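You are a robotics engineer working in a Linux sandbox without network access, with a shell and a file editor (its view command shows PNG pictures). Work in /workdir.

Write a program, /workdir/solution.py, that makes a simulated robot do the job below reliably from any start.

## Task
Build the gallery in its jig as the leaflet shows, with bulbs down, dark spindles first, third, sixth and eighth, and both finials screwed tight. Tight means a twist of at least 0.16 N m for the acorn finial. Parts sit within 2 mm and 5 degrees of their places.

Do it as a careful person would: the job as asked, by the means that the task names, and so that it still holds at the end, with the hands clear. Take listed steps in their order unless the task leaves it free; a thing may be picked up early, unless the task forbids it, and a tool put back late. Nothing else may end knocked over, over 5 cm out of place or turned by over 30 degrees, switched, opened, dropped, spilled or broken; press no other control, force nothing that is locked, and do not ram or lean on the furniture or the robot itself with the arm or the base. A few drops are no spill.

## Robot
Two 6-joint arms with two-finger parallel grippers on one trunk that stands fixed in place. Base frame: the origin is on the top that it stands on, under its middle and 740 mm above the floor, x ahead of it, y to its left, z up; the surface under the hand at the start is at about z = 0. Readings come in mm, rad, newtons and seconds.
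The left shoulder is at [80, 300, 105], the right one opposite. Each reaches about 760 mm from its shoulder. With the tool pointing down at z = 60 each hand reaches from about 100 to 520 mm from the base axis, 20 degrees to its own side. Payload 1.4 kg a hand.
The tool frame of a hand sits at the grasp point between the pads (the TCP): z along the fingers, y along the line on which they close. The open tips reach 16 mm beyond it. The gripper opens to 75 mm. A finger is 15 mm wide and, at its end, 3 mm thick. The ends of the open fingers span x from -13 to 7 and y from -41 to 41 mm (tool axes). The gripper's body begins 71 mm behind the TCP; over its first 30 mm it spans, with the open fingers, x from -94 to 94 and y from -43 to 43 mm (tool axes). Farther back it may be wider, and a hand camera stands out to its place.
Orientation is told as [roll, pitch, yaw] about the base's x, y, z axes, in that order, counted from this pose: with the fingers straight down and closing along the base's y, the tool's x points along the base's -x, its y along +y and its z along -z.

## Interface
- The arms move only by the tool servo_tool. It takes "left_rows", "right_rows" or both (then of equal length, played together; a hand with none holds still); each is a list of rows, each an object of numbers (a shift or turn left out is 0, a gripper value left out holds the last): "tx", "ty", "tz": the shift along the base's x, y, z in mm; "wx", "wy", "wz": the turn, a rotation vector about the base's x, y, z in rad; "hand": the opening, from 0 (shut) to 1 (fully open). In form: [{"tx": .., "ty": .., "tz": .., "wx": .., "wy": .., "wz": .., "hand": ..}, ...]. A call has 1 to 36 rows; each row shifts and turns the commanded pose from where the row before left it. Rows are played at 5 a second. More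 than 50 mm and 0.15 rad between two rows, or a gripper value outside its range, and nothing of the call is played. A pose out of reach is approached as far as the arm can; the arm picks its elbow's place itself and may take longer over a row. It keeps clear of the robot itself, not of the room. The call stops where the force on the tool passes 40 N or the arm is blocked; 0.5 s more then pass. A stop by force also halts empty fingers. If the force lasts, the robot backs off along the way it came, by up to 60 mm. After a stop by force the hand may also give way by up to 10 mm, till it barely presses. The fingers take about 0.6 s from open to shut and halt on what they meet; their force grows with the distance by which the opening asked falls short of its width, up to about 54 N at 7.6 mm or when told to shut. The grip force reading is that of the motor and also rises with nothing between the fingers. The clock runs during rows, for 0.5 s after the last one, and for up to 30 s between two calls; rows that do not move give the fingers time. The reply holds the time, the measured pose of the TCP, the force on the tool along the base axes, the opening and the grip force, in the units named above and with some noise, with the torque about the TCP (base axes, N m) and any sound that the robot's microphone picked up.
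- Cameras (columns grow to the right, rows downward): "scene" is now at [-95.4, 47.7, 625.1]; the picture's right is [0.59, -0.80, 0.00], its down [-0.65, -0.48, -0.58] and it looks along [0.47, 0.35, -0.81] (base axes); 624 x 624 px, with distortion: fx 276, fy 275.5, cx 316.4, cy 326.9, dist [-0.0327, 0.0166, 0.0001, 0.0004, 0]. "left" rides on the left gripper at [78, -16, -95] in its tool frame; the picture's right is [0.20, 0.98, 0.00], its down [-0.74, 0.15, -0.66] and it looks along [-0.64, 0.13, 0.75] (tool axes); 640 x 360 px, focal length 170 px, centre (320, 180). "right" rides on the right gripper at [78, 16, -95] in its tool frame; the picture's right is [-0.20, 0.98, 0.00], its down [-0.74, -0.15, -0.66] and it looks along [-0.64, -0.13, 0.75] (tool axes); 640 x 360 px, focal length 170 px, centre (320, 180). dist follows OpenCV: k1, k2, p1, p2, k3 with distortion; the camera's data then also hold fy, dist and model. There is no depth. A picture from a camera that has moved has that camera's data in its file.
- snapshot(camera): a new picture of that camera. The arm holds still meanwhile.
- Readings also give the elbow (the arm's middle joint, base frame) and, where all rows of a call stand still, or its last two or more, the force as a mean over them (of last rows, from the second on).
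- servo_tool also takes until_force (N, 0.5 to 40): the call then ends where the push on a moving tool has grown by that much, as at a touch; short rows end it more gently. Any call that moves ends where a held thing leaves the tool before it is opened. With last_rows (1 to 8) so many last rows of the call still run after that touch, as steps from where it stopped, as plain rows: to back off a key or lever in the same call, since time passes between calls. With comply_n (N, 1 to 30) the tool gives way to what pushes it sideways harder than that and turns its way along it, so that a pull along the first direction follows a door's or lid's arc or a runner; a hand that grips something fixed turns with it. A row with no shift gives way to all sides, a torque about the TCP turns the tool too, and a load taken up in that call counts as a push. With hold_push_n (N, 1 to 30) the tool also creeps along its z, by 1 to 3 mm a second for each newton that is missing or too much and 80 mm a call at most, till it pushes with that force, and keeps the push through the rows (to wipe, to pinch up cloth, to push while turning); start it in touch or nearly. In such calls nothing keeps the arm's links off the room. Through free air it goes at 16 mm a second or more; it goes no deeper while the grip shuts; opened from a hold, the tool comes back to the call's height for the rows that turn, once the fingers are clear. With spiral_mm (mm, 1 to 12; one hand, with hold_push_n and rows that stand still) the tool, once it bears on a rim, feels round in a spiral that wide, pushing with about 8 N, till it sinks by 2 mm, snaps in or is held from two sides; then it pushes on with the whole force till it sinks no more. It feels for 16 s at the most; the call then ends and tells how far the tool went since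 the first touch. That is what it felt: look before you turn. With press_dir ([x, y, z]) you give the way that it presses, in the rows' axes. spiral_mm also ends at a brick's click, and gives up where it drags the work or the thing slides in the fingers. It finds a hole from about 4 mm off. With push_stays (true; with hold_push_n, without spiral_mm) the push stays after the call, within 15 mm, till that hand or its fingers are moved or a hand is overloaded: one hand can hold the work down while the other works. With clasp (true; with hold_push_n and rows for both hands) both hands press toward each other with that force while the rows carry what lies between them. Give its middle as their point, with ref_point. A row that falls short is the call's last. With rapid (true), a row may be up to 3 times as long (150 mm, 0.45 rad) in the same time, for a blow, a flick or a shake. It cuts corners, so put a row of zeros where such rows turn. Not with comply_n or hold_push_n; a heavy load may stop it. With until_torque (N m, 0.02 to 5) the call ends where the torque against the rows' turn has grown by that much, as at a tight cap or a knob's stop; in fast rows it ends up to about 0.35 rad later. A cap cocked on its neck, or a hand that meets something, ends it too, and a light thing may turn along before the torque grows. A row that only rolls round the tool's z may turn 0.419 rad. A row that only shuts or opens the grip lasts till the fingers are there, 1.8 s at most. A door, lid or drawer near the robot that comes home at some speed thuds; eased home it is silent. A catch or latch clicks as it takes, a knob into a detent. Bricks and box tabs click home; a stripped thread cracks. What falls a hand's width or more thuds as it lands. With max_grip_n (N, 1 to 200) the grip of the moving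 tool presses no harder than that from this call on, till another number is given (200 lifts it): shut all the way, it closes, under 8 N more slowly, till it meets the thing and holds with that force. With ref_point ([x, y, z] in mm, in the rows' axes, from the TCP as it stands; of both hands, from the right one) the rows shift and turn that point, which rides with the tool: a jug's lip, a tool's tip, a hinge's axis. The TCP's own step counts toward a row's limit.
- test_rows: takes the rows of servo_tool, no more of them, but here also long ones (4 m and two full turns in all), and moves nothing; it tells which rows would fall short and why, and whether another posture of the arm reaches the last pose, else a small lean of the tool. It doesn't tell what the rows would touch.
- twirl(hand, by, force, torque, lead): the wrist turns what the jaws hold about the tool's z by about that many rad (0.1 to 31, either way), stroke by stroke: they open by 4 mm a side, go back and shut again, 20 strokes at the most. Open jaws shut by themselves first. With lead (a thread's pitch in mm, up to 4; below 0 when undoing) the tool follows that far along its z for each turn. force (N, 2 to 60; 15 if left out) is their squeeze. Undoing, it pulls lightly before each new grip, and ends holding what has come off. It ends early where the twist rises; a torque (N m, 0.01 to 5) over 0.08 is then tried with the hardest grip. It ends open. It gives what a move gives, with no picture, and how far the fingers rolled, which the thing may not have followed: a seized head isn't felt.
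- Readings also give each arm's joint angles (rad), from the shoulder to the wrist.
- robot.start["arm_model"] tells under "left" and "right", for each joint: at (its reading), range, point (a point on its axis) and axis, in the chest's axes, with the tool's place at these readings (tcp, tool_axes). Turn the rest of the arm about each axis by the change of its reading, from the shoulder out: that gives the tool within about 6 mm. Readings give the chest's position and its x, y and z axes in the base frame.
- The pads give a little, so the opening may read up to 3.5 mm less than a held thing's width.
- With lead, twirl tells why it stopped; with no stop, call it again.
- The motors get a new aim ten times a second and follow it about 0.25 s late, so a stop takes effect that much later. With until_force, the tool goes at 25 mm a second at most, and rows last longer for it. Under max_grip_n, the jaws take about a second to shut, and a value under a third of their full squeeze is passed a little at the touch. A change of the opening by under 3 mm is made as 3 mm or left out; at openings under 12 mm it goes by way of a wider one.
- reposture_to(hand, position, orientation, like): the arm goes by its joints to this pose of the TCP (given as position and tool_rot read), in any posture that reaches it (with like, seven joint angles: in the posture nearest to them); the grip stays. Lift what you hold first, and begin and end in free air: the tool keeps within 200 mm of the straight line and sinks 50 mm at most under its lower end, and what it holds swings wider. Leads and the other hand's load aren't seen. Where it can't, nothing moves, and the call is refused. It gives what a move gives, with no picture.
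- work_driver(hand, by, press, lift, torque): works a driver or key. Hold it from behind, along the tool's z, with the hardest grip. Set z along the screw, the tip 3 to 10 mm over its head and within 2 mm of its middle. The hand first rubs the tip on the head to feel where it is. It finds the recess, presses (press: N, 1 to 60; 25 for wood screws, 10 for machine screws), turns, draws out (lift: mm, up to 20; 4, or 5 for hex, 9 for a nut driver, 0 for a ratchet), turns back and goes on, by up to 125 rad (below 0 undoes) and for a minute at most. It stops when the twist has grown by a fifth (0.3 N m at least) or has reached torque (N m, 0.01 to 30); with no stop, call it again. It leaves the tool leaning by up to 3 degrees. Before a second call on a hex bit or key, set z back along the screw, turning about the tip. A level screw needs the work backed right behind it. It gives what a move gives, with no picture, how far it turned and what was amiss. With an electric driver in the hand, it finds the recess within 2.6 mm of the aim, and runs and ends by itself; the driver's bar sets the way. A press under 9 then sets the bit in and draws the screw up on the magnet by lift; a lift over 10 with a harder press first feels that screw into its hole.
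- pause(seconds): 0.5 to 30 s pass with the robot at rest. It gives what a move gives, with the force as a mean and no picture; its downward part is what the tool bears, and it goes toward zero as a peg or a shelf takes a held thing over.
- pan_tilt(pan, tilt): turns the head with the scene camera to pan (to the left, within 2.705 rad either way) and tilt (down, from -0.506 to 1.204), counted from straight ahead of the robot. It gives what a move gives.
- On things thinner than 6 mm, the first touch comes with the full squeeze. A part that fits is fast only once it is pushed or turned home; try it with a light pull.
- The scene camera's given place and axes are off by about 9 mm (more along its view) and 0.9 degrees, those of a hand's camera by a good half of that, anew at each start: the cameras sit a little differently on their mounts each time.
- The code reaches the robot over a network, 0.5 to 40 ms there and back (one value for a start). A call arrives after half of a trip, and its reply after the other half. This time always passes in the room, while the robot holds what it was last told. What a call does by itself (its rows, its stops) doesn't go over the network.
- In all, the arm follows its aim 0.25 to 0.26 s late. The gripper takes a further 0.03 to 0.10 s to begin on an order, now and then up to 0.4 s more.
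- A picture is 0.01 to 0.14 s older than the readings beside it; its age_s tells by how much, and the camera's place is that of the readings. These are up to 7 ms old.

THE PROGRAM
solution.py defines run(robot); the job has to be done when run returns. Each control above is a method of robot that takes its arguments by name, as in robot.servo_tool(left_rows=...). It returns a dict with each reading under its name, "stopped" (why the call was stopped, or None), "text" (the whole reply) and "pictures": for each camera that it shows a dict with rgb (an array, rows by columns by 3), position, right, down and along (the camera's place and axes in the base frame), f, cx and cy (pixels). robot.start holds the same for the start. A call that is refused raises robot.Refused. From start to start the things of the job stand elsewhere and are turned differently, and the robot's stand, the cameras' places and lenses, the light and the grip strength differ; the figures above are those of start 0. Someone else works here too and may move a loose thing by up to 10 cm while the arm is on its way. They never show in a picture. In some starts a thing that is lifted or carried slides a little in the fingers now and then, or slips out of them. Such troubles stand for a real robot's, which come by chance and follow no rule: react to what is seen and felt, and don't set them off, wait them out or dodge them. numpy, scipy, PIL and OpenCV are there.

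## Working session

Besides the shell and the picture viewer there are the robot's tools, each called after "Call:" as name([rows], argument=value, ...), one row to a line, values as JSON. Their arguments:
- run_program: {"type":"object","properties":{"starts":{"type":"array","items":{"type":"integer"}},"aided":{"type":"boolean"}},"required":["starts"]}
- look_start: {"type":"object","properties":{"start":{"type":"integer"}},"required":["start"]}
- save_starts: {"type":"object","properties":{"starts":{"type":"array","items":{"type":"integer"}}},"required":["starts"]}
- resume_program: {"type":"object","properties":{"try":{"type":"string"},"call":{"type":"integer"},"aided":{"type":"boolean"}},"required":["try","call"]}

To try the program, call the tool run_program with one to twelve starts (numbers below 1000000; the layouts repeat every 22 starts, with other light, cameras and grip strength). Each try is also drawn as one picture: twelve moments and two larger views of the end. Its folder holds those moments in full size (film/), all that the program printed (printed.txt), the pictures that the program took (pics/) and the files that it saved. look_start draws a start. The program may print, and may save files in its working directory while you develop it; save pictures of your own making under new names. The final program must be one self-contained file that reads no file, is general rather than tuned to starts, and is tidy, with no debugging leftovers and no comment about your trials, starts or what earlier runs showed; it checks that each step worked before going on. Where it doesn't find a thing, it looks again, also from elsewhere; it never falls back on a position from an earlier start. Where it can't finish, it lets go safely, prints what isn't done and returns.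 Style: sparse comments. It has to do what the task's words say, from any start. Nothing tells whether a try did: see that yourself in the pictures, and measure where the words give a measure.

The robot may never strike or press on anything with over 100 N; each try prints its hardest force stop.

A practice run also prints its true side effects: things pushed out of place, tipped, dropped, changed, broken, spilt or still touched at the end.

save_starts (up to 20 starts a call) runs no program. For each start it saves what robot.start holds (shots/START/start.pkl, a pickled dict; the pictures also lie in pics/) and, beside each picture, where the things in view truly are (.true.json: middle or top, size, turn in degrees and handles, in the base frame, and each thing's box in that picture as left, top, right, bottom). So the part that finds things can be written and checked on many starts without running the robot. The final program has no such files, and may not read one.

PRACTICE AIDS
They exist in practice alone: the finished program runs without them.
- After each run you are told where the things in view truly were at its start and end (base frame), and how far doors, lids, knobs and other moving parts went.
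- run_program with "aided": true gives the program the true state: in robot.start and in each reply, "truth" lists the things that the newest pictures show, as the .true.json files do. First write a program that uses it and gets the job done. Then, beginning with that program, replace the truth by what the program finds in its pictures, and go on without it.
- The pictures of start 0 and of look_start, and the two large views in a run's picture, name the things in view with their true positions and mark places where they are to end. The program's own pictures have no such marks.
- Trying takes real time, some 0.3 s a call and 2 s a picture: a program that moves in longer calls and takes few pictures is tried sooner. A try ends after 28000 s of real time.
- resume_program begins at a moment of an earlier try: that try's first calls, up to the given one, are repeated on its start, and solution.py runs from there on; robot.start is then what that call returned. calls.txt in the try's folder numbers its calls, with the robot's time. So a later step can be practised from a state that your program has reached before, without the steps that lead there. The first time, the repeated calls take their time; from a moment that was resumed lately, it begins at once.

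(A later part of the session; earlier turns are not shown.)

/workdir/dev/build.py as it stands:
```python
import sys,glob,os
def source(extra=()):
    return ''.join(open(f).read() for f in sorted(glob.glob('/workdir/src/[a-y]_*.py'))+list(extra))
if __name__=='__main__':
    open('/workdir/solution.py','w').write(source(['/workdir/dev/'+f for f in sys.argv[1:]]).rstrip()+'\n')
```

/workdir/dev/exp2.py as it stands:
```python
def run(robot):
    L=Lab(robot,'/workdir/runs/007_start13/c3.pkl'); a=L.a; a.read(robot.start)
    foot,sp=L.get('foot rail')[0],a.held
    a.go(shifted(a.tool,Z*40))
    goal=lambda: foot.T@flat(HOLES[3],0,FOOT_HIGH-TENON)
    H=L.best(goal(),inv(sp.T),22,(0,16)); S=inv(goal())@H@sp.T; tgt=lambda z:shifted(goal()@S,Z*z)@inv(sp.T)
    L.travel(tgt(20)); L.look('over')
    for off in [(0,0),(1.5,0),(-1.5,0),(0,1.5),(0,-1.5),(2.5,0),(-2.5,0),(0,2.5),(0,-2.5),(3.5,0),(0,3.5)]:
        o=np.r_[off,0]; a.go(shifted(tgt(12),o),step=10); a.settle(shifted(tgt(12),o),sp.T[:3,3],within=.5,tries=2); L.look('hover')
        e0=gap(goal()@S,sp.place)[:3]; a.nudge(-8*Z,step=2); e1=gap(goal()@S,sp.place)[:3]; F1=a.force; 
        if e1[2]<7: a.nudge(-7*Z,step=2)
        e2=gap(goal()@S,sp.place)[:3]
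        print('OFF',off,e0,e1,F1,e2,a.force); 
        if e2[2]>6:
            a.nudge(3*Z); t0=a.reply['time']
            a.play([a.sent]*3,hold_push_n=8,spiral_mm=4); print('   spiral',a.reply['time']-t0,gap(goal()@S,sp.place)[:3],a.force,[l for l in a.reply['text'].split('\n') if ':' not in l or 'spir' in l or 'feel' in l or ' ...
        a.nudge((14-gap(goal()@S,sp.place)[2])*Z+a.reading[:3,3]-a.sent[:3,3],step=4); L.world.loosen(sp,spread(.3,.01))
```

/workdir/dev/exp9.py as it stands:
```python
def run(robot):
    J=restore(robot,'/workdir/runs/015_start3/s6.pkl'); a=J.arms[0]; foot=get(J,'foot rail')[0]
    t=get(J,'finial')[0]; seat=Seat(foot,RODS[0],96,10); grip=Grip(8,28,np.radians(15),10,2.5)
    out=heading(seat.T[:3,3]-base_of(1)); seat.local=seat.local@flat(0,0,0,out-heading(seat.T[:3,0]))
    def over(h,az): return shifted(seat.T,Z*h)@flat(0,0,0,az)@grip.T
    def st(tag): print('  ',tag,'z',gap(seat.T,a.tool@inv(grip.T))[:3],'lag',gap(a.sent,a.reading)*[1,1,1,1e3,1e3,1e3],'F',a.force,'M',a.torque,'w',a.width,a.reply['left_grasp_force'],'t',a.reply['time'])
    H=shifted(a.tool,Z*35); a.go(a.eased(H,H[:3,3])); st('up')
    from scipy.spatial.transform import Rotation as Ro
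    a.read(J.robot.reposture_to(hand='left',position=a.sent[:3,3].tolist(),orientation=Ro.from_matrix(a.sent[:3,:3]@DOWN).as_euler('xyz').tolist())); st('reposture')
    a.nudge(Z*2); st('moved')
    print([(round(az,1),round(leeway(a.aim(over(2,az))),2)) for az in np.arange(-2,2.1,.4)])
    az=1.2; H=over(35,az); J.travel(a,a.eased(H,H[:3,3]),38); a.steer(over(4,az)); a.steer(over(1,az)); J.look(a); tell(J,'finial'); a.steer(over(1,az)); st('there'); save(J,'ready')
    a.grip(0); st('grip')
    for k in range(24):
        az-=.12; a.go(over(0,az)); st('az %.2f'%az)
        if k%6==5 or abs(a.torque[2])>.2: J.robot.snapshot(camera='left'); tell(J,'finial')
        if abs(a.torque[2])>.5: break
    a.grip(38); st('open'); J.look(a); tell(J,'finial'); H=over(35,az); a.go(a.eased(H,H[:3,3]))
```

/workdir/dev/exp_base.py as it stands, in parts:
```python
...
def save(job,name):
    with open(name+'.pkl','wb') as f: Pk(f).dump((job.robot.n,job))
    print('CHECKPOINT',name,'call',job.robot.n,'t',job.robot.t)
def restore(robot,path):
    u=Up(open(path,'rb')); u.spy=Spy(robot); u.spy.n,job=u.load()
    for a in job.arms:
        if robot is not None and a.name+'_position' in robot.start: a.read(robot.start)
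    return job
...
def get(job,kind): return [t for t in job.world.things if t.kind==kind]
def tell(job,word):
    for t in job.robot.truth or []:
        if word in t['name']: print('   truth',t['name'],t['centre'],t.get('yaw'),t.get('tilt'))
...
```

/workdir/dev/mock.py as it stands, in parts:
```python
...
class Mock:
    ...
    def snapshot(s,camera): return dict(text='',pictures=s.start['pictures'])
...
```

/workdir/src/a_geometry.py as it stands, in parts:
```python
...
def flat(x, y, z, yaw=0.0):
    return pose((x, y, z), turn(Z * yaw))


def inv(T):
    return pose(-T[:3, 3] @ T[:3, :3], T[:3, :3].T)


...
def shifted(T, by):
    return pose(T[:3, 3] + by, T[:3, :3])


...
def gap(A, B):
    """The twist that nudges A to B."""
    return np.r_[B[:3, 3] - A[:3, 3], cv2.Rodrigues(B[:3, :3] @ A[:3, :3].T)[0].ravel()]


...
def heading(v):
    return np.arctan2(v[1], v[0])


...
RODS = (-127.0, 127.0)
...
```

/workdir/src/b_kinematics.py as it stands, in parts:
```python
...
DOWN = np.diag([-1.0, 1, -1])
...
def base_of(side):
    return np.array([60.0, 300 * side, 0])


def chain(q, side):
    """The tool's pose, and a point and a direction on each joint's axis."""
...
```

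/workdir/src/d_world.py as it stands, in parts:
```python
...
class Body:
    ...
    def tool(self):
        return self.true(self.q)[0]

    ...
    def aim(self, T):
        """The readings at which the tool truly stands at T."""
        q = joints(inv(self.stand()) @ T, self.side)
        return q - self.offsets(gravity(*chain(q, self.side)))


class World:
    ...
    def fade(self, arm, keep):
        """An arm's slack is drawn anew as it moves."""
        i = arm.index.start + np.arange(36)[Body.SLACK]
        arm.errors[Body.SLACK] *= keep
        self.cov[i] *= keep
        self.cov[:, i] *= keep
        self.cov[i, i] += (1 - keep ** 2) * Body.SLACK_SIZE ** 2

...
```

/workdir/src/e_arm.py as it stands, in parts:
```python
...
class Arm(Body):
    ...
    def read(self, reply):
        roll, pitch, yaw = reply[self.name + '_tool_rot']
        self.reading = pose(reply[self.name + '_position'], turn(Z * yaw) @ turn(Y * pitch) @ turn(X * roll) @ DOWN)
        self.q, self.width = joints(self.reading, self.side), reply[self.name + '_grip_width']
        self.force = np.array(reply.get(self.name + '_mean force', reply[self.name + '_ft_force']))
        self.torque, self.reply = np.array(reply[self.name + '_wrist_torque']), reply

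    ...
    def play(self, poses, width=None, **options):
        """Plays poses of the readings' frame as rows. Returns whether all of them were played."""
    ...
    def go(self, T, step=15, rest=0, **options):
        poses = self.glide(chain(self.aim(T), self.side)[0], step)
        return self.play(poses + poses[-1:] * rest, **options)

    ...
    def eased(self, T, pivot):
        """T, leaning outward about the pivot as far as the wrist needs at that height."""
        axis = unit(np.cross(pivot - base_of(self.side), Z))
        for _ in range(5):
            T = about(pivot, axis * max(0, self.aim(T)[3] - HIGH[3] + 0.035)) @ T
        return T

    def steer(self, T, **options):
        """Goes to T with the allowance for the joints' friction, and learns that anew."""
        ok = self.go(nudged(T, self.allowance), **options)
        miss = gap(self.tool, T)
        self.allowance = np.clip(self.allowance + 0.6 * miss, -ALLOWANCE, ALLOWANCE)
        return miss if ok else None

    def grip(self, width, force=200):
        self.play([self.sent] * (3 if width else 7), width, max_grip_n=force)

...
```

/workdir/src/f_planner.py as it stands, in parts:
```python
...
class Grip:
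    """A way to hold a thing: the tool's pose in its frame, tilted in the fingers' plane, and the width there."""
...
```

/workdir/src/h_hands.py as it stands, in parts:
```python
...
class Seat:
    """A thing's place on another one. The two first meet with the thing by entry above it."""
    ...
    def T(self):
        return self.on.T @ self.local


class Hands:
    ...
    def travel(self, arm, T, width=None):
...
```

```bash
cd /workdir; head -42 runs/018_start3/printed.txt | cut -c1-200
```

```text
   up z [  8.57 -11.05  45.21] lag [  2.08  -7.57   3.63  -0.74  -7.13 -18.9 ] F [ 0.3  1.7 -2.4] M [-0.04  0.01 -0.06] w 36.4 0.1 t 542.5
   reposture z [ 6.46 -4.24 41.98] lag [ 0.08 -0.97  0.43  2.23 -2.61 -2.75] F [-0.2 -1.5  1.5] M [-0.04 -0.02 -0.01] w 36.4 0.0 t 543.5
   moved z [ 6.72 -3.3  42.54] lag [ 0.38 -0.07 -1.07  3.05 -2.02  1.28] F [-0.1 -0.4 -1.8] M [-0.02 -0.02  0.01] w 36.4 0.1 t 544.2
[(np.float64(-2.0), np.float64(-0.04)), (np.float64(-1.6), np.float64(0.06)), (np.float64(-1.2), np.float64(0.15)), (np.float64(-0.8), np.float64(0.24)), (np.float64(-0.4), np.float64(0.29)), (np.floa
look 1 [419] t554 [-0.1  0.4 -0.2  0.2 -1.1 -4.3] ji72 fo77 to64 po55 po96 sp55 sp72 sp63 sp65 sp70 sp100 sp94 sp91 fi93 st98 bo24 
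   truth acorn finial [235.0, 203.0, 139.0] -69.0 0
   there z [0.42 0.09 0.71] lag [ 0.26 -0.13 -0.31  3.31  4.6  -0.99] F [ 1.8 -0.6  1.6] M [-0.01  0.02 -0.01] w 36.4 0.0 t 555.6
CHECKPOINT ready call 420 t 555.6
   grip z [ 0.18 -0.08  0.71] lag [-0.04 -0.23 -0.31 -0.46  1.51 -2.09] F [-0.85 -0.09  0.27] M [-0.01  0.04 -0.01] w 26.2 58.4 t 557.7
   az 1.08 z [ 0.17 -0.25  0.53] lag [ 0.26 -0.32  0.51  0.78  1.31  9.41] F [ 0.9 -2.   5.2] M [-0.03  0.01  0.04] w 26.2 57.6 t 558.6
   az 0.96 z [ 0.01 -0.39  0.36] lag [ 0.08 -0.38  0.34  0.79 -0.37  6.91] F [ 1.  -1.7  5.7] M [0.06 0.03 0.05] w 26.2 58.2 t 559.5
   az 0.84 z [0.23 0.47 0.4 ] lag [ 0.24  0.49  0.36 -0.38 -3.6   8.39] F [-1.2  0.   3.1] M [0.09 0.13 0.06] w 26.2 58.4 t 560.5
   az 0.72 z [0.29 0.19 0.42] lag [ 0.27  0.16  0.38  0.79 -3.28 11.59] F [ 1.2 -0.9  4.6] M [-0.19  0.01  0.06] w 26.2 58.0 t 561.4
   az 0.60 z [0.43 0.01 0.54] lag [ 0.38 -0.05  0.5   2.75 -3.74 11.97] F [-0.5 -0.5 -0.5] M [-0.31 -0.05  0.07] w 26.2 57.9 t 562.3
   az 0.48 z [ 0.47 -0.2   0.63] lag [ 0.47 -0.24  0.6   1.44 -1.17 10.5 ] F [0.8 0.9 0.2] M [-0.24 -0.01  0.09] w 26.2 57.6 t 563.2
   truth acorn finial [235.0, 203.0, 139.0] -109.0 0
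   truth acorn finial [388.0, 677.0, 25.0] 133.0 0
   az 0.36 z [ 0.59 -0.44  0.62] lag [ 0.63 -0.52  0.61  3.4   1.66 13.54] F [-0.2  0.9  0.8] M [-0.32 -0.02  0.04] w 26.2 58.4 t 564.2
   az 0.24 z [-0.06 -0.03  0.62] lag [-0.03 -0.07  0.62  1.89  1.33 10.75] F [-0.7 -0.2 -0.5] M [-0.18 -0.04  0.08] w 26.2 58.1 t 565.1
   az 0.12 z [0.06 0.12 0.72] lag [ 0.07  0.09  0.72  0.63  0.58 10.03] F [ 0.3 -0.7  1.6] M [-0.02 -0.03  0.06] w 26.2 57.7 t 566.0
   az 0.00 z [-0.03  0.01  0.63] lag [-0.04 -0.02  0.63  1.52 -0.77  6.89] F [-2.1  1.2  0.3] M [-0.04  0.06  0.06] w 26.2 57.9 t 566.9
   az -0.12 z [-0.25 -0.23  0.64] lag [-0.28 -0.29  0.63  4.36  0.05  8.86] F [ 1.  -1.1  2.2] M [0.04 0.05 0.  ] w 26.2 57.7 t 567.8
   az -0.24 z [-0.11 -0.18  0.66] lag [-0.12 -0.24  0.64  4.96  1.12  6.21] F [-2.3  2.1  0.7] M [-0.2  -0.02  0.06] w 26.2 58.5 t 568.8
   truth acorn finial [235.0, 203.0, 139.0] -150.0 0
   az -0.36 z [-0.03  0.08  0.5 ] lag [ 0.03 -0.06  0.46  7.53  1.46  5.92] F [-1.7  0.8  0.8] M [-0.19  0.    0.06] w 26.2 58.0 t 569.7
   az -0.48 z [ 0.11 -0.27  0.29] lag [ 0.11 -0.31  0.3   1.54 -1.59 11.01] F [-2.2  1.7  2.5] M [-0.14 -0.08  0.03] w 26.2 58.0 t 570.6
   az -0.60 z [ 0.09 -0.26  0.49] lag [ 0.07 -0.32  0.49  4.7   0.32  9.48] F [-2.1  0.5  0.1] M [-0.08 -0.1   0.05] w 26.2 58.1 t 571.5
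   az -0.72 z [-0.26 -0.58  0.5 ] lag [-0.32 -0.63  0.49  4.02 -1.53  7.37] F [-0.9  0.3  0.6] M [-0.09 -0.1   0.04] w 26.2 58.0 t 572.5
   az -0.84 z [ 0.05 -0.02  0.5 ] lag [-0.01 -0.09  0.49  5.4  -1.02 11.89] F [-1.7  0.6 -0.3] M [-0.11 -0.08  0.03] w 26.2 57.8 t 573.4
   az -0.96 z [-0.06 -0.54  0.39] lag [-0.1  -0.52  0.4   0.57 -0.03 12.03] F [-2.1 -0.2  0.6] M [ 0.02 -0.11  0.08] w 26.2 57.5 t 574.3
   truth acorn finial [235.0, 203.0, 139.0] 169.0 0
   az -1.08 z [ 0.13 -0.27  0.4 ] lag [ 0.12 -0.32  0.4   3.81  0.62  7.64] F [-2.8  0.8  0.2] M [-0.02 -0.1   0.09] w 26.2 57.8 t 575.2
   az -1.20 z [-0.25 -0.47  0.31] lag [-0.35 -0.49  0.3   3.26 -3.31  8.61] F [-2.1  0.6 -0.2] M [-0.05 -0.08  0.02] w 26.2 57.7 t 576.1
   az -1.32 z [-0.06 -0.52  0.4 ] lag [-0.11 -0.53  0.4   1.73 -1.61  4.11] F [-2.2  1.2 -0.6] M [ 0.09 -0.07  0.08] w 26.2 57.9 t 577.1
   az -1.44 z [-0.35 -0.52  0.41] lag [-0.45 -0.55  0.4   3.97 -3.55  7.45] F [-2.7  1.9  0.6] M [-0.16 -0.08  0.07] w 26.2 58.3 t 578.0
   az -1.56 z [-0.2  -0.3   0.41] lag [-0.28 -0.35  0.4   4.98 -2.01  7.91] F [-1.6  0.4  0.1] M [-0.02 -0.08  0.11] w 26.2 58.0 t 578.9
   az -1.68 z [-0.21 -0.32  0.4 ] lag [-0.28 -0.33  0.4   3.59 -2.04 10.26] F [-3.7  1.4 -0.2] M [-0.2  -0.05  0.06] w 26.2 58.0 t 579.8
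   truth acorn finial [235.0, 203.0, 139.0] 128.0 0
   open z [-0.33 -0.22  0.2 ] lag [-0.38 -0.23  0.2   2.76 -1.47  6.26] F [-1.28  0.58 -0.96] M [ 0.03 -0.05  0.05] w 38.2 0.1 t 581.2
look 2 [451] t581 [ 0.1  0.1  0.4 -0.3 -1.   3.4] ji88 fo85 to88 po90 fi82 st99 
   truth acorn finial [235.0, 203.0, 139.0] 128.0 0
```

```bash
cd /workdir; python - <<'E'
p='dev/exp9.py'; s=open(p).read()
s=s.replace("015_start3/s6.pkl","018_start3/ready.pkl").replace("H=shifted(a.tool,Z*35); a.go(a.eased(H,H[:3,3])); st('up')","a.sent=a.reading")
s=s.replace("az-=.12","az-=.06").replace("if k%6==5 or abs(a.torque[2])>.2:","if k%6==5 or abs(a.torque[2])>.15:").replace(">.5: break",">.6: break").replace("    print([(round","    #").replace("range(24)","range(36)").replace("a.grip(38); st('open')","save(J,'tight'); a.grip(38); st('open')")
open(p,'w').write(s)
E
python dev/build.py devlib.py exp_base.py exp9.py; tail -2 runs/018_start3/calls.txt
```

```text
451 581.2 s snapshot
452 582.5 s servo_tool
```

Call:
resume_program(try="018_start3", call=452, aided=true)

```text
start 3: the program ran to its end; ended at 626 s after 55 calls; force stops 0; side effects: none; picture: runs/019_start3/film.png
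truly, at the start (base frame, mm): gallery jig middle [235.0, 330.0, 18.0], turned -90.0 degrees; gallery foot rail middle [235.0, 550.0, 62.0], turned 0.0 degrees; gallery top rail middle [235.0, 625.0, 17.0], turned 0.0 degrees; end post middle [106.0, 746.0, 39.0], turned -26.0 degrees; end post middle [205.0, 762.0, 39.0], turned -96.0 degrees; dark spindle middle [148.0, 89.0, 51.0], turned -90.0 degrees; dark spindle middle [203.0, 88.0, 51.0], turned -90.0 degrees; dark spindle middle [258.0, 88.0, 51.0], turned -90.0 degrees; dark spindle middle [313.0, 88.0, 51.0], turned -90.0 degrees; pale spindle middle [147.0, 14.0, 51.0], turned -90.0 degrees; pale spindle middle [202.0, 13.0, 51.0], turned -90.0 degrees; pale spindle middle [257.0, 13.0, 51.0], turned -90.0 degrees; pale spindle middle [312.0, 13.0, 51.0], turned -90.0 degrees; acorn finial middle [349.0, 750.0, 25.0], turned -46.0 degrees; acorn finial middle [388.0, 677.0, 25.0], turned 133.0 degrees; gallery leaflet middle [525.0, 330.0, 133.0], turned -90.0 degrees
truly, at the end (base frame, mm): gallery jig middle [235.0, 330.0, 18.0], turned -90.0 degrees; gallery foot rail middle [235.0, 330.0, 79.0], turned 90.0 degrees; gallery top rail middle [235.0, 330.0, 114.0], turned 90.0 degrees; end post middle [236.0, 203.0, 76.0], turned -172.0 degrees; end post middle [235.0, 456.0, 76.0], turned -96.0 degrees; dark spindle middle [235.0, 428.0, 76.0], turned -15.0 degrees; dark spindle middle [235.0, 372.0, 76.0], turned -46.0 degrees; dark spindle middle [235.0, 288.0, 76.0], turned -45.0 degrees; dark spindle middle [235.0, 232.0, 76.0], turned -72.0 degrees; pale spindle middle [235.0, 400.0, 76.0], turned -14.0 degrees; pale spindle middle [235.0, 344.0, 76.0], turned -30.0 degrees; pale spindle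 middle [235.0, 316.0, 76.0], turned -45.0 degrees; pale spindle middle [235.0, 260.0, 76.0], turned -45.0 degrees; acorn finial middle [235.0, 203.0, 138.0], turned 5.0 degrees; right gallery parts board middle [247.0, 13.0, 11.0], turned -90.0 degrees; gallery leaflet middle [525.0, 330.0, 133.0], turned -90.0 degrees
  az -0.12 z [-0.08 -0.22  1.16] lag [-0.2  -0.19  1.13 -1.34 -4.45 13.53] F [-2.2  1.3 -0.7] M [-0.21 -0.01  0.04] w 26.8 58.2 t 613.1
   az -0.18 z [-0.21 -0.29  1.07] lag [-0.32 -0.27  1.04 -0.27 -3.87  8.45] F [-0.6  0.2  4.1] M [-0.22  0.1   0.08] w 26.8 57.8 t 613.8
   az -0.24 z [-0.3  -0.39  1.19] lag [-0.44 -0.34  1.15 -1.25 -5.58  7.34] F [-2.5  0.6 -0.1] M [-0.25  0.02  0.04] w 26.8 58.1 t 614.5
   truth acorn finial [235.0, 203.0, 138.0] 46.0 0
   az -0.30 z [-0.3  -0.41  1.21] lag [-0.46 -0.4   1.17  0.28 -7.14 10.71] F [-2.   1.   0.8] M [-0.21  0.02  0.09] w 26.8 58.1 t 615.2
   az -0.36 z [-0.06 -0.55  0.81] lag [-0.11 -0.54  0.78 -0.65 -2.98  9.51] F [-2.6  0.8  2.5] M [-0.14 -0.14  0.06] w 26.8 58.0 t 616.0
   az -0.42 z [-0.12 -0.39  0.82] lag [-0.18 -0.37  0.8  -1.2  -3.54  7.31] F [-2.5  0.2  4.1] M [-0.09 -0.01  0.07] w 26.8 58.3 t 616.7
   az -0.48 z [-0.14 -0.34  0.8 ] lag [-0.25 -0.29  0.81 -2.68 -4.44 13.08] F [-0.7 -0.1  4.7] M [-0.1   0.06  0.03] w 26.8 57.7 t 617.4
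   az -0.54 z [-0.2  -0.14  0.8 ] lag [-0.3  -0.1   0.79 -1.18 -4.2   9.08] F [-2.5 -0.2  4.1] M [-0.05  0.1   0.07] w 26.8 58.3 t 618.1
   az -0.60 z [-0.28 -0.43  0.81] lag [-0.44 -0.42  0.79  1.1  -5.81 14.59] F [-2.   0.6  3.4] M [-0.05  0.09  0.04] w 26.8 58.5 t 618.8
   truth acorn finial [235.0, 203.0, 138.0] 26.0 0
   az -0.66 z [-0.15 -0.15  1.12] lag [-0.29 -0.12  1.1   0.09 -5.71 11.29] F [-1.6  0.7  0.5] M [-0.09  0.05  0.04] w 26.8 57.9 t 619.6
   az -0.72 z [-0.03 -0.01  1.21] lag [-0.13 -0.02  1.2   1.84 -4.36  5.94] F [-2.8  0.7  0.4] M [-0.15  0.05  0.09] w 26.8 57.7 t 620.3
   az -0.78 z [0.09 0.07 1.11] lag [ 0.02  0.09  1.1  -0.68 -2.4  11.03] F [-0.4 -0.3  0.8] M [ 0.06 -0.03  0.08] w 26.8 57.9 t 621.0
   az -0.84 z [-0.17 -0.1   1.1 ] lag [-0.22 -0.09  1.1   0.31 -1.23  9.63] F [ 0.4 -1.7  0.3] M [-0.05 -0.09  0.02] w 26.8 58.4 t 621.7
   az -0.90 z [-0.03  0.04  1.  ] lag [-0.06  0.04  1.    0.53 -1.17  8.48] F [-2.2 -0.3 -0.3] M [-0.04 -0.05  0.09] w 26.8 58.3 t 622.5
   az -0.96 z [0.09 0.37 1.02] lag [-0.01  0.38  1.   -0.   -3.97 10.16] F [-1.7 -0.2  0.2] M [ 0.1  -0.03  0.08] w 26.8 57.9 t 623.2
   truth acorn finial [235.0, 203.0, 138.0] 5.0 0
CHECKPOINT tight call 472 t 623.2
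   open z [-0.41 -0.36  1.01] lag [-0.51 -0.32  1.   -1.01 -4.08  6.16] F [ 0.53 -0.28  0.44] M [ 0.02 -0.04 -0.01] w 37.8 0.0 t 624.5
look 2 [474] t624 [ 0.4 -0.1  0.4  1.5 -0.2  2.4] ji98 fo84 to82 po67 fi88 st98 
   truth acorn finial [235.0, 203.0, 138.0] 5.0 0
```

```bash
cd /workdir; head -70 runs/019_start3/printed.txt | cut -c1-170
```

```text
   reposture z [ 3.38 -3.   35.46] lag [-0.1  -0.2   0.1  -0.59 -0.76  0.27] F [-0.6  1.1 -0.9] M [-0.04  0.02 -0.02] w 38.2 0.2 t 583.4
   moved z [ 3.65 -3.62 37.08] lag [ 0.2  -0.8  -0.2  -1.78 -2.27 -0.19] F [-0.9  0.6 -1.9] M [-0.03  0.    0.01] w 38.2 0.0 t 584.1
look 1 [428] t594 [ 0.5  0.2 -0.2  1.  -0.2 -0.9] ji72 fo80 to68 po78 po96 sp45 sp78 sp74 sp70 sp85 sp94 sp94 sp91 fi84 st99 bo21 
   truth acorn finial [235.0, 203.0, 139.0] 128.0 0
   there z [-0.38 -0.11  1.36] lag [-0.98 -0.16  0.78 -2.08  3.04 -1.42] F [-1.2  0.7 -1.3] M [-0.03  0.03  0.02] w 38.2 0.1 t 595.1
CHECKPOINT ready call 429 t 595.1
   grip z [0.26 0.36 1.27] lag [-0.28  0.24  0.68  0.18  4.88  3.25] F [-2.17  1.15 -0.17] M [-0.06 -0.01  0.05] w 26.8 57.7 t 597.2
   az 1.14 z [-0.36  0.33  1.09] lag [-0.32  0.36  1.07  0.32 -0.08  6.8 ] F [-0.7 -0.1  2. ] M [0.08 0.09 0.02] w 26.8 57.7 t 597.9
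   az 1.08 z [0.02 0.59 1.11] lag [0.1  0.57 1.09 2.49 1.1  9.16] F [ 0.8 -2.1  5.5] M [ 0.   -0.05  0.07] w 26.8 58.4 t 598.6
   az 1.02 z [-0.24  0.16  1.02] lag [-0.2   0.18  1.01  0.25 -0.05  5.37] F [-0.2 -1.3  4.1] M [0.16 0.1  0.06] w 26.8 58.4 t 599.4
   az 0.96 z [-0.17 -0.26  1.04] lag [-0.1  -0.3   1.02  3.96  2.18 14.12] F [1.2 0.2 4.6] M [-0.26 -0.09  0.06] w 26.8 58.1 t 600.1
   az 0.90 z [-0.28  0.    1.07] lag [-0.31  0.01  1.04  1.26 -2.98  9.85] F [-0.4  0.3  3.9] M [-0.04  0.1   0.03] w 26.8 58.2 t 600.8
   az 0.84 z [0.27 0.63 1.09] lag [ 0.27  0.62  1.05  1.19 -2.3   8.65] F [ 0.9 -1.5  5.3] M [0.   0.   0.06] w 26.8 58.4 t 601.5
   truth acorn finial [235.0, 203.0, 139.0] 108.0 0
   truth acorn finial [388.0, 677.0, 25.0] 133.0 0
   az 0.78 z [ 0.2  -0.07  1.28] lag [ 0.24 -0.06  1.26  0.6   0.42 10.41] F [ 1.6 -0.7 -1.1] M [-0.22 -0.02  0.09] w 26.8 57.6 t 602.3
   az 0.72 z [ 0.09 -0.15  1.09] lag [ 0.11 -0.15  1.07  2.05 -0.4   8.36] F [ 1.1 -0.9  3.6] M [-0.36 -0.05  0.07] w 26.8 58.1 t 603.0
   az 0.66 z [ 0.17 -0.22  1.11] lag [ 0.16 -0.24  1.08  2.36 -1.41 10.04] F [ 0.6 -0.1  4.1] M [-0.36 -0.09  0.1 ] w 26.8 58.5 t 603.7
   az 0.60 z [0.41 0.11 1.1 ] lag [ 0.41  0.08  1.09  0.36 -0.53 10.29] F [ 1.3 -0.6  4.5] M [-0.15 -0.08  0.04] w 26.8 57.7 t 604.4
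   az 0.54 z [ 0.17 -0.25  1.1 ] lag [ 0.16 -0.27  1.1   0.38 -0.23 10.09] F [-0.2 -0.4  4.6] M [-0.18 -0.05  0.09] w 26.8 58.4 t 605.1
   az 0.48 z [ 0.12 -0.12  1.01] lag [ 0.11 -0.12  1.   -0.64 -0.8   9.63] F [ 0.6 -0.7  3.5] M [ 0.02 -0.03  0.06] w 26.8 58.2 t 605.9
   truth acorn finial [235.0, 203.0, 138.0] 87.0 0
   truth acorn finial [388.0, 677.0, 25.0] 133.0 0
   az 0.42 z [ 0.18 -0.24  1.22] lag [ 0.15 -0.26  1.21  1.12 -1.38  9.83] F [ 0.2  0.7 -0.2] M [-0.34 -0.04  0.1 ] w 26.8 58.0 t 606.6
   az 0.36 z [ 0.19 -0.26  1.32] lag [ 0.18 -0.3   1.31  2.05  0.07 11.78] F [0.3 0.4 0.5] M [-0.26  0.    0.07] w 26.8 57.7 t 607.3
   az 0.30 z [-0.21 -0.29  1.31] lag [-0.19 -0.33  1.31  2.13  1.71 12.46] F [-0.5  1.1 -0.4] M [-0.26  0.    0.08] w 26.8 58.3 t 608.0
   az 0.24 z [-0.35 -0.07  1.32] lag [-0.38 -0.06  1.32 -0.85 -0.86  8.64] F [ 2.6 -2.2  1.5] M [0.18 0.05 0.06] w 26.8 58.3 t 608.8
   az 0.18 z [-0.36 -0.16  1.32] lag [-0.37 -0.18  1.32  1.09  0.56 11.72] F [ 0.   0.5 -0.3] M [-0.21  0.01  0.06] w 26.8 57.8 t 609.5
   az 0.12 z [-0.45 -0.27  1.33] lag [-0.46 -0.3   1.32  2.37 -0.01  6.78] F [-1.2  0.7 -0.1] M [-0.24  0.01  0.07] w 26.8 58.0 t 610.2
   truth acorn finial [235.0, 203.0, 138.0] 67.0 0
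   az 0.06 z [-0.57 -0.24  1.32] lag [-0.56 -0.31  1.33  4.37  1.21  7.81] F [-1.1 -0.1  0. ] M [-0.23  0.02  0.04] w 26.8 57.6 t 610.9
   az -0.00 z [0.01 0.08 1.15] lag [-0.07  0.09  1.13 -0.47 -4.16  7.1 ] F [ 0.4 -2.6  3.9] M [0.2  0.04 0.02] w 26.8 57.9 t 611.6
   az -0.06 z [-0.06 -0.01  1.06] lag [-0.18  0.    1.03 -0.3  -5.3  10.08] F [-0.5  0.1  4.9] M [-0.15  0.04  0.03] w 26.8 57.7 t 612.4
   az -0.12 z [-0.08 -0.22  1.16] lag [-0.2  -0.19  1.13 -1.34 -4.45 13.53] F [-2.2  1.3 -0.7] M [-0.21 -0.01  0.04] w 26.8 58.2 t 613.1
   az -0.18 z [-0.21 -0.29  1.07] lag [-0.32 -0.27  1.04 -0.27 -3.87  8.45] F [-0.6  0.2  4.1] M [-0.22  0.1   0.08] w 26.8 57.8 t 613.8
   az -0.24 z [-0.3  -0.39  1.19] lag [-0.44 -0.34  1.15 -1.25 -5.58  7.34] F [-2.5  0.6 -0.1] M [-0.25  0.02  0.04] w 26.8 58.1 t 614.5
   truth acorn finial [235.0, 203.0, 138.0] 46.0 0
   az -0.30 z [-0.3  -0.41  1.21] lag [-0.46 -0.4   1.17  0.28 -7.14 10.71] F [-2.   1.   0.8] M [-0.21  0.02  0.09] w 26.8 58.1 t 615.2
   az -0.36 z [-0.06 -0.55  0.81] lag [-0.11 -0.54  0.78 -0.65 -2.98  9.51] F [-2.6  0.8  2.5] M [-0.14 -0.14  0.06] w 26.8 58.0 t 616.0
   az -0.42 z [-0.12 -0.39  0.82] lag [-0.18 -0.37  0.8  -1.2  -3.54  7.31] F [-2.5  0.2  4.1] M [-0.09 -0.01  0.07] w 26.8 58.3 t 616.7
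   az -0.48 z [-0.14 -0.34  0.8 ] lag [-0.25 -0.29  0.81 -2.68 -4.44 13.08] F [-0.7 -0.1  4.7] M [-0.1   0.06  0.03] w 26.8 57.7 t 617.4
   az -0.54 z [-0.2  -0.14  0.8 ] lag [-0.3  -0.1   0.79 -1.18 -4.2   9.08] F [-2.5 -0.2  4.1] M [-0.05  0.1   0.07] w 26.8 58.3 t 618.1
   az -0.60 z [-0.28 -0.43  0.81] lag [-0.44 -0.42  0.79  1.1  -5.81 14.59] F [-2.   0.6  3.4] M [-0.05  0.09  0.04] w 26.8 58.5 t 618.8
   truth acorn finial [235.0, 203.0, 138.0] 26.0 0
   az -0.66 z [-0.15 -0.15  1.12] lag [-0.29 -0.12  1.1   0.09 -5.71 11.29] F [-1.6  0.7  0.5] M [-0.09  0.05  0.04] w 26.8 57.9 t 619.6
   az -0.72 z [-0.03 -0.01  1.21] lag [-0.13 -0.02  1.2   1.84 -4.36  5.94] F [-2.8  0.7  0.4] M [-0.15  0.05  0.09] w 26.8 57.7 t 620.3
   az -0.78 z [0.09 0.07 1.11] lag [ 0.02  0.09  1.1  -0.68 -2.4  11.03] F [-0.4 -0.3  0.8] M [ 0.06 -0.03  0.08] w 26.8 57.9 t 621.0
   az -0.84 z [-0.17 -0.1   1.1 ] lag [-0.22 -0.09  1.1   0.31 -1.23  9.63] F [ 0.4 -1.7  0.3] M [-0.05 -0.09  0.02] w 26.8 58.4 t 621.7
   az -0.90 z [-0.03  0.04  1.  ] lag [-0.06  0.04  1.    0.53 -1.17  8.48] F [-2.2 -0.3 -0.3] M [-0.04 -0.05  0.09] w 26.8 58.3 t 622.5
   az -0.96 z [0.09 0.37 1.02] lag [-0.01  0.38  1.   -0.   -3.97 10.16] F [-1.7 -0.2  0.2] M [ 0.1  -0.03  0.08] w 26.8 57.9 t 623.2
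   truth acorn finial [235.0, 203.0, 138.0] 5.0 0
CHECKPOINT tight call 472 t 623.2
   open z [-0.41 -0.36  1.01] lag [-0.51 -0.32  1.   -1.01 -4.08  6.16] F [ 0.53 -0.28  0.44] M [ 0.02 -0.04 -0.01] w 37.8 0.0 t 624.5
look 2 [474] t624 [ 0.4 -0.1  0.4  1.5 -0.2  2.4] ji98 fo84 to82 po67 fi88 st98 
   truth acorn finial [235.0, 203.0, 138.0] 5.0 0
```

```bash
cd /workdir; python - <<'E'
p='dev/exp9.py'; s=open(p).read()
s=s.replace("018_start3/ready.pkl","019_start3/ready.pkl").replace("range(36)","range(46)").replace("if k%6==5 or abs(a.torque[2])>.15:","if abs(a.torque[2])>.14:").replace("st('az %.2f'%az)","(abs(a.torque[2])>.1 or k%5==0) and st('az %.2f'%az)")
open(p,'w').write(s)
E
python dev/build.py devlib.py exp_base.py exp9.py; tail -1 runs/019_start3/calls.txt
```

```text
507 625.8 s servo_tool
```

Call:
resume_program(try="019_start3", call=507, aided=true)

```text
start 3: the program ran to its end; ended at 675 s after 59 calls; force stops 0; side effects: none; picture: runs/020_start3/film.png
truly, at the start (base frame, mm): gallery jig middle [235.0, 330.0, 18.0], turned -90.0 degrees; gallery foot rail middle [235.0, 550.0, 62.0], turned 0.0 degrees; gallery top rail middle [235.0, 625.0, 17.0], turned 0.0 degrees; end post middle [106.0, 746.0, 39.0], turned -26.0 degrees; end post middle [205.0, 762.0, 39.0], turned -96.0 degrees; dark spindle middle [148.0, 89.0, 51.0], turned -90.0 degrees; dark spindle middle [203.0, 88.0, 51.0], turned -90.0 degrees; dark spindle middle [258.0, 88.0, 51.0], turned -90.0 degrees; dark spindle middle [313.0, 88.0, 51.0], turned -90.0 degrees; pale spindle middle [147.0, 14.0, 51.0], turned -90.0 degrees; pale spindle middle [202.0, 13.0, 51.0], turned -90.0 degrees; pale spindle middle [257.0, 13.0, 51.0],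 turned -90.0 degrees; pale spindle middle [312.0, 13.0, 51.0], turned -90.0 degrees; acorn finial middle [349.0, 750.0, 25.0], turned -46.0 degrees; acorn finial middle [388.0, 677.0, 25.0], turned 133.0 degrees; gallery leaflet middle [525.0, 330.0, 133.0], turned -90.0 degrees
truly, at the end (base frame, mm): gallery jig middle [235.0, 330.0, 18.0], turned -90.0 degrees; gallery foot rail middle [235.0, 330.0, 79.0], turned 90.0 degrees; gallery top rail middle [235.0, 330.0, 114.0], turned 90.0 degrees; end post middle [236.0, 203.0, 76.0], turned -172.0 degrees; end post middle [235.0, 456.0, 76.0], turned -96.0 degrees; dark spindle middle [235.0, 428.0, 76.0], turned -15.0 degrees; dark spindle middle [235.0, 372.0, 76.0], turned -46.0 degrees; dark spindle middle [235.0, 288.0, 76.0], turned -45.0 degrees; dark spindle middle [235.0, 232.0, 76.0], turned -72.0 degrees; pale spindle middle [235.0, 400.0, 76.0], turned -14.0 degrees; pale spindle middle [235.0, 344.0, 76.0], turned -30.0 degrees; pale spindle middle [235.0, 316.0, 76.0], turned -45.0 degrees; pale spindle middle [235.0, 260.0, 76.0], turned -45.0 degrees; acorn finial middle [235.0, 203.0, 138.0], turned -153.0 degrees; right gallery parts board middle [247.0, 13.0, 11.0], turned -90.0 degrees; gallery leaflet middle [525.0, 330.0, 133.0], turned -90.0 degrees
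   reposture z [ 0.9   1.69 34.62] lag [ 0.1   0.1  -0.2   0.99  0.11  2.  ] F [ 0.5 -0.4  0.8] M [-0.03  0.04 -0.03] w 37.8 0.2 t 626.7
   moved z [ 0.99  1.37 35.54] lag [ 0.2  -0.2  -1.2  -0.79 -2.02  0.56] F [-2.7  1.1 -2.3] M [-0.03 -0.06 -0.03] w 37.8 0.0 t 627.4
look 1 [437] t636 [ 0.3  0.2  0.1  1.3 -1.3 -2. ] ji73 fo79 to65 po90 po100 sp55 sp72 sp68 sp70 sp80 sp100 sp94 sp91 fi94 st98 bo24 
   truth acorn finial [235.0, 203.0, 138.0] 5.0 0
   there z [-0.52  0.52  1.06] lag [-1.23  1.04  0.31 -4.45  4.7  -4.12] F [-0.4  0.4  0.2] M [ 0.01  0.01 -0.02] w 37.8 0.1 t 637.2
CHECKPOINT ready call 438 t 637.2
   grip z [-0.36  0.03  1.09] lag [-1.13  0.54  0.31 -2.54  2.38 -7.12] F [-0.89  1.77 -0.13] M [-0.06  0.07  0.  ] w 26.6 57.4 t 639.3
   az 1.14 z [-0.28  0.12  0.95] lag [-0.21  0.22  0.99  0.44  2.25 10.52] F [ 1.7 -1.1  4.3] M [-0.13 -0.04  0.05] w 26.6 58.0 t 640.0
   az 0.84 z [-0.31 -0.14  1.07] lag [-0.35 -0.13  1.06  1.09 -2.5   9.96] F [ 0.9 -1.3  5.5] M [-0.01  0.07  0.05] w 26.6 57.9 t 643.6
   az 0.54 z [0.03 0.06 1.06] lag [ 0.02  0.04  1.05  0.34 -0.37  9.96] F [ 1.5 -1.8  5.2] M [-0.15  0.01  0.09] w 26.6 57.7 t 647.2
   az 0.24 z [0.23 0.08 1.06] lag [ 0.2   0.05  1.05  1.01 -1.46 11.05] F [ 1.3 -0.4  5. ] M [-0.12 -0.08  0.1 ] w 26.6 57.7 t 650.8
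   az -0.06 z [-0.21 -0.37  0.97] lag [-0.3  -0.4   0.95  2.12 -3.35  9.3 ] F [ 1.2 -0.1  4.4] M [-0.28  0.05  0.04] w 26.6 57.8 t 654.4
   az -0.36 z [-0.02 -0.35  0.94] lag [-0.12 -0.34  0.9  -0.13 -5.13 10.03] F [0.5 0.6 5.8] M [ 0.04 -0.03  0.07] w 26.6 57.7 t 658.0
   az -0.66 z [-0.24 -0.14  0.73] lag [-0.4  -0.12  0.71  0.48 -6.62  8.56] F [-2.9  1.1  4.2] M [-0.05  0.08  0.07] w 26.6 58.1 t 661.6
   az -0.96 z [ 0.13 -0.07  1.13] lag [-0.01 -0.02  1.11 -1.67 -7.07  7.01] F [-3.  -1.  -0.5] M [ 0.12 -0.02  0.08] w 26.6 58.1 t 665.2
   az -1.26 z [-0.   -0.43  0.71] lag [-0.09 -0.31  0.72 -5.39 -4.02 11.24] F [-0.1 -0.8  3.8] M [ 0.11 -0.03  0.06] w 26.6 58.1 t 668.8
   az -1.56 z [-0.25 -0.43  0.61] lag [-0.39 -0.35  0.61 -2.56 -5.64  9.95] F [-1.4 -0.3  5.3] M [0.07 0.04 0.08] w 26.6 57.9 t 672.4
CHECKPOINT tight call 485 t 672.4
   open z [-0.97 -0.26  0.5 ] lag [-0.99 -0.25  0.51  0.6   0.26  4.88] F [-1.04  0.5  -0.32] M [0.   0.   0.02] w 37.6 0.0 t 673.7
look 2 [487] t674 [ 0.   0.2  0.4  0.4 -0.1  3.2] ji96 to63 fi84 st99 
   truth acorn finial [235.0, 203.0, 138.0] -153.0 0
```

```bash
cd /workdir; cat > dev/exp9.py <<'E'
def run(robot):
    J=restore(robot,'/workdir/runs/020_start3/ready.pkl'); a=J.arms[0]; foot=get(J,'foot rail')[0]
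    t=get(J,'finial')[0]; seat=Seat(foot,RODS[0],96,10); grip=Grip(8,28,np.radians(15),10,2.5)
    out=heading(seat.T[:3,3]-base_of(1)); seat.local=seat.local@flat(0,0,0,out-heading(seat.T[:3,0]))
    def over(h,az): return shifted(seat.T,Z*h)@flat(0,0,0,az)@grip.T
    def st(tag): print('  ',tag,'z',gap(seat.T,a.tool@inv(grip.T))[:3],'lag',gap(a.sent,a.reading)*[1,1,1,1e3,1e3,1e3],'F',a.force,'M',a.torque,'w',a.width)
    a.sent=a.reading
    from scipy.spatial.transform import Rotation as Ro
    a.read(J.robot.reposture_to(hand='left',position=a.sent[:3,3].tolist(),orientation=Ro.from_matrix(a.sent[:3,:3]@DOWN).as_euler('xyz').tolist()))
    az=1.2; H=over(35,az); J.travel(a,a.eased(H,H[:3,3]),38); a.steer(over(4,az)); a.steer(over(0,az))
    for stroke in range(4):
        a.grip(0); st('grip')
        for k in range(34):
            az-=.08; a.go(over(-.5,az))
            if abs(a.torque[2])>.12: st('az %.2f'%az); J.robot.snapshot(camera='left'); tell(J,'finial')
            if abs(a.torque[2])>.5: break
        a.grip(38); st('open'); J.robot.snapshot(camera='left'); tell(J,'finial'); print([x for x in J.robot.truth if 'finial' in x['name']])
        if k<33: break
        a.play([chain(a.aim(over(0,z)),1)[0] for z in np.linspace(az,1.2,9)],rapid=True); az=1.2; a.steer(over(0,az)); save(J,'s%d'%stroke)
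    H=over(35,az); a.go(a.eased(H,H[:3,3]))
E
python dev/build.py devlib.py exp_base.py exp9.py; tail -1 runs/020_start3/calls.txt
```

```text
566 675.0 s servo_tool
```

Call:
resume_program(try="020_start3", call=566, aided=true)

```text
start 3: the program ran to its end; ended at 701 s after 33 calls; force stops 0; side effects: none; picture: runs/021_start3/film.png
truly, at the start (base frame, mm): gallery jig middle [235.0, 330.0, 18.0], turned -90.0 degrees; gallery foot rail middle [235.0, 550.0, 62.0], turned 0.0 degrees; gallery top rail middle [235.0, 625.0, 17.0], turned 0.0 degrees; end post middle [106.0, 746.0, 39.0], turned -26.0 degrees; end post middle [205.0, 762.0, 39.0], turned -96.0 degrees; dark spindle middle [148.0, 89.0, 51.0], turned -90.0 degrees; dark spindle middle [203.0, 88.0, 51.0], turned -90.0 degrees; dark spindle middle [258.0, 88.0, 51.0], turned -90.0 degrees; dark spindle middle [313.0, 88.0, 51.0], turned -90.0 degrees; pale spindle middle [147.0, 14.0, 51.0], turned -90.0 degrees; pale spindle middle [202.0, 13.0, 51.0], turned -90.0 degrees; pale spindle middle [257.0, 13.0, 51.0], turned -90.0 degrees; pale spindle middle [312.0, 13.0, 51.0], turned -90.0 degrees; acorn finial middle [349.0, 750.0, 25.0], turned -46.0 degrees; acorn finial middle [388.0, 677.0, 25.0], turned 133.0 degrees; gallery leaflet middle [525.0, 330.0, 133.0], turned -90.0 degrees
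truly, at the end (base frame, mm): gallery jig middle [235.0, 330.0, 18.0], turned -90.0 degrees; gallery foot rail middle [235.0, 330.0, 79.0], turned 90.0 degrees; gallery top rail middle [235.0, 330.0, 114.0], turned 90.0 degrees; end post middle [235.0, 203.0, 76.0], turned -172.0 degrees; end post middle [235.0, 456.0, 76.0], turned -96.0 degrees; dark spindle middle [235.0, 428.0, 76.0], turned -15.0 degrees; dark spindle middle [235.0, 372.0, 76.0], turned -46.0 degrees; dark spindle middle [235.0, 288.0, 76.0], turned -45.0 degrees; dark spindle middle [235.0, 232.0, 76.0], turned -72.0 degrees; pale spindle middle [235.0, 400.0, 76.0], turned -14.0 degrees; pale spindle middle [235.0, 344.0, 76.0], turned -30.0 degrees; pale spindle middle [235.0, 316.0, 76.0], turned -45.0 degrees; pale spindle middle [235.0, 260.0, 76.0], turned -45.0 degrees; acorn finial middle [235.0, 203.0, 138.0], turned 143.0 degrees; right gallery parts board middle [247.0, 13.0, 11.0], turned -90.0 degrees; gallery leaflet middle [525.0, 330.0, 133.0], turned -90.0 degrees
   grip z [-0.09  0.45  0.25] lag [-0.14  0.28  0.6  -2.29  3.28  2.05] F [ 0.99 -1.11  2.98] M [0.08 0.03 0.03] w 26.4
   az 0.56 z [-0.59 -0.53  0.23] lag [-0.54 -0.51  0.75  0.47  2.37 15.8 ] F [ 0.8 -0.8  0.5] M [-0.29 -0.02  0.13] w 26.4
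   truth acorn finial [235.0, 203.0, 138.0] 172.0 0
   truth acorn finial [388.0, 677.0, 25.0] 133.0 0
   az 0.48 z [-0.79  0.03  0.03] lag [-0.83  0.06  0.55 -3.62 -0.71 19.21] F [ 2.7 -2.9  0.6] M [0.32 0.07 0.17] w 26.4
   truth acorn finial [235.0, 203.0, 138.0] 167.0 0
   truth acorn finial [388.0, 677.0, 25.0] 133.0 0
   az 0.40 z [-0.77 -0.26 -0.17] lag [-0.8  -0.23  0.35 -4.12 -0.31 23.73] F [ 1.1 -0.2  5.9] M [-0.14 -0.03  0.24] w 26.4
   truth acorn finial [235.0, 203.0, 138.0] 163.0 0
   truth acorn finial [388.0, 677.0, 25.0] 133.0 0
   az 0.32 z [-0.98 -0.4  -0.18] lag [-1.   -0.41  0.35 -2.44  1.98 35.67] F [-0.2 -1.4  4.9] M [-0.11 -0.07  0.25] w 26.4
   truth acorn finial [235.0, 203.0, 138.0] 159.0 0
   truth acorn finial [388.0, 677.0, 25.0] 133.0 0
   az 0.24 z [-0.62 -0.06  0.11] lag [-0.6  -0.08  0.65 -2.7   3.75 38.1 ] F [-2.2 -0.7 -1.4] M [ 0.14 -0.04  0.39] w 26.4
   truth acorn finial [235.0, 203.0, 138.0] 155.0 0
   truth acorn finial [388.0, 677.0, 25.0] 133.0 0
   az 0.16 z [-0.64 -0.01  0.01] lag [-0.62 -0.03  0.55 -2.23  4.51 40.7 ] F [-1.3 -1.7  3.3] M [ 0.1  -0.05  0.43] w 26.4
   truth acorn finial [235.0, 203.0, 138.0] 150.0 0
   truth acorn finial [388.0, 677.0, 25.0] 133.0 0
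   az 0.08 z [-0.47 -0.16  0.02] lag [-0.55 -0.08  0.55 -9.02  0.88 53.03] F [-2.  -2.   3.2] M [ 0.28 -0.06  0.43] w 26.4
   truth acorn finial [235.0, 203.0, 138.0] 146.0 0
   az -0.00 z [-1.24 -0.94  0.13] lag [-1.39 -0.91  0.65 -4.61  0.28 65.73] F [0.4 0.7 0.2] M [-0.19  0.06  0.56] w 26.4
   truth acorn finial [235.0, 203.0, 138.0] 143.0 0
   open z [0.03 0.79 0.05] lag [ 0.01  0.79  0.55 -1.2  -1.46  6.71] F [-1.12  0.27 -1.07] M [0.03 0.01 0.02] w 38.2
   truth acorn finial [235.0, 203.0, 138.0] 143.0 0
[{'name': 'acorn finial', 'centre': [235.0, 203.0, 138.0], 'size': [28.0, 28.0, 32.0], 'yaw': 143.0, 'tilt': 0, 'foot_top_z': [122.0, 153.0]}]
```

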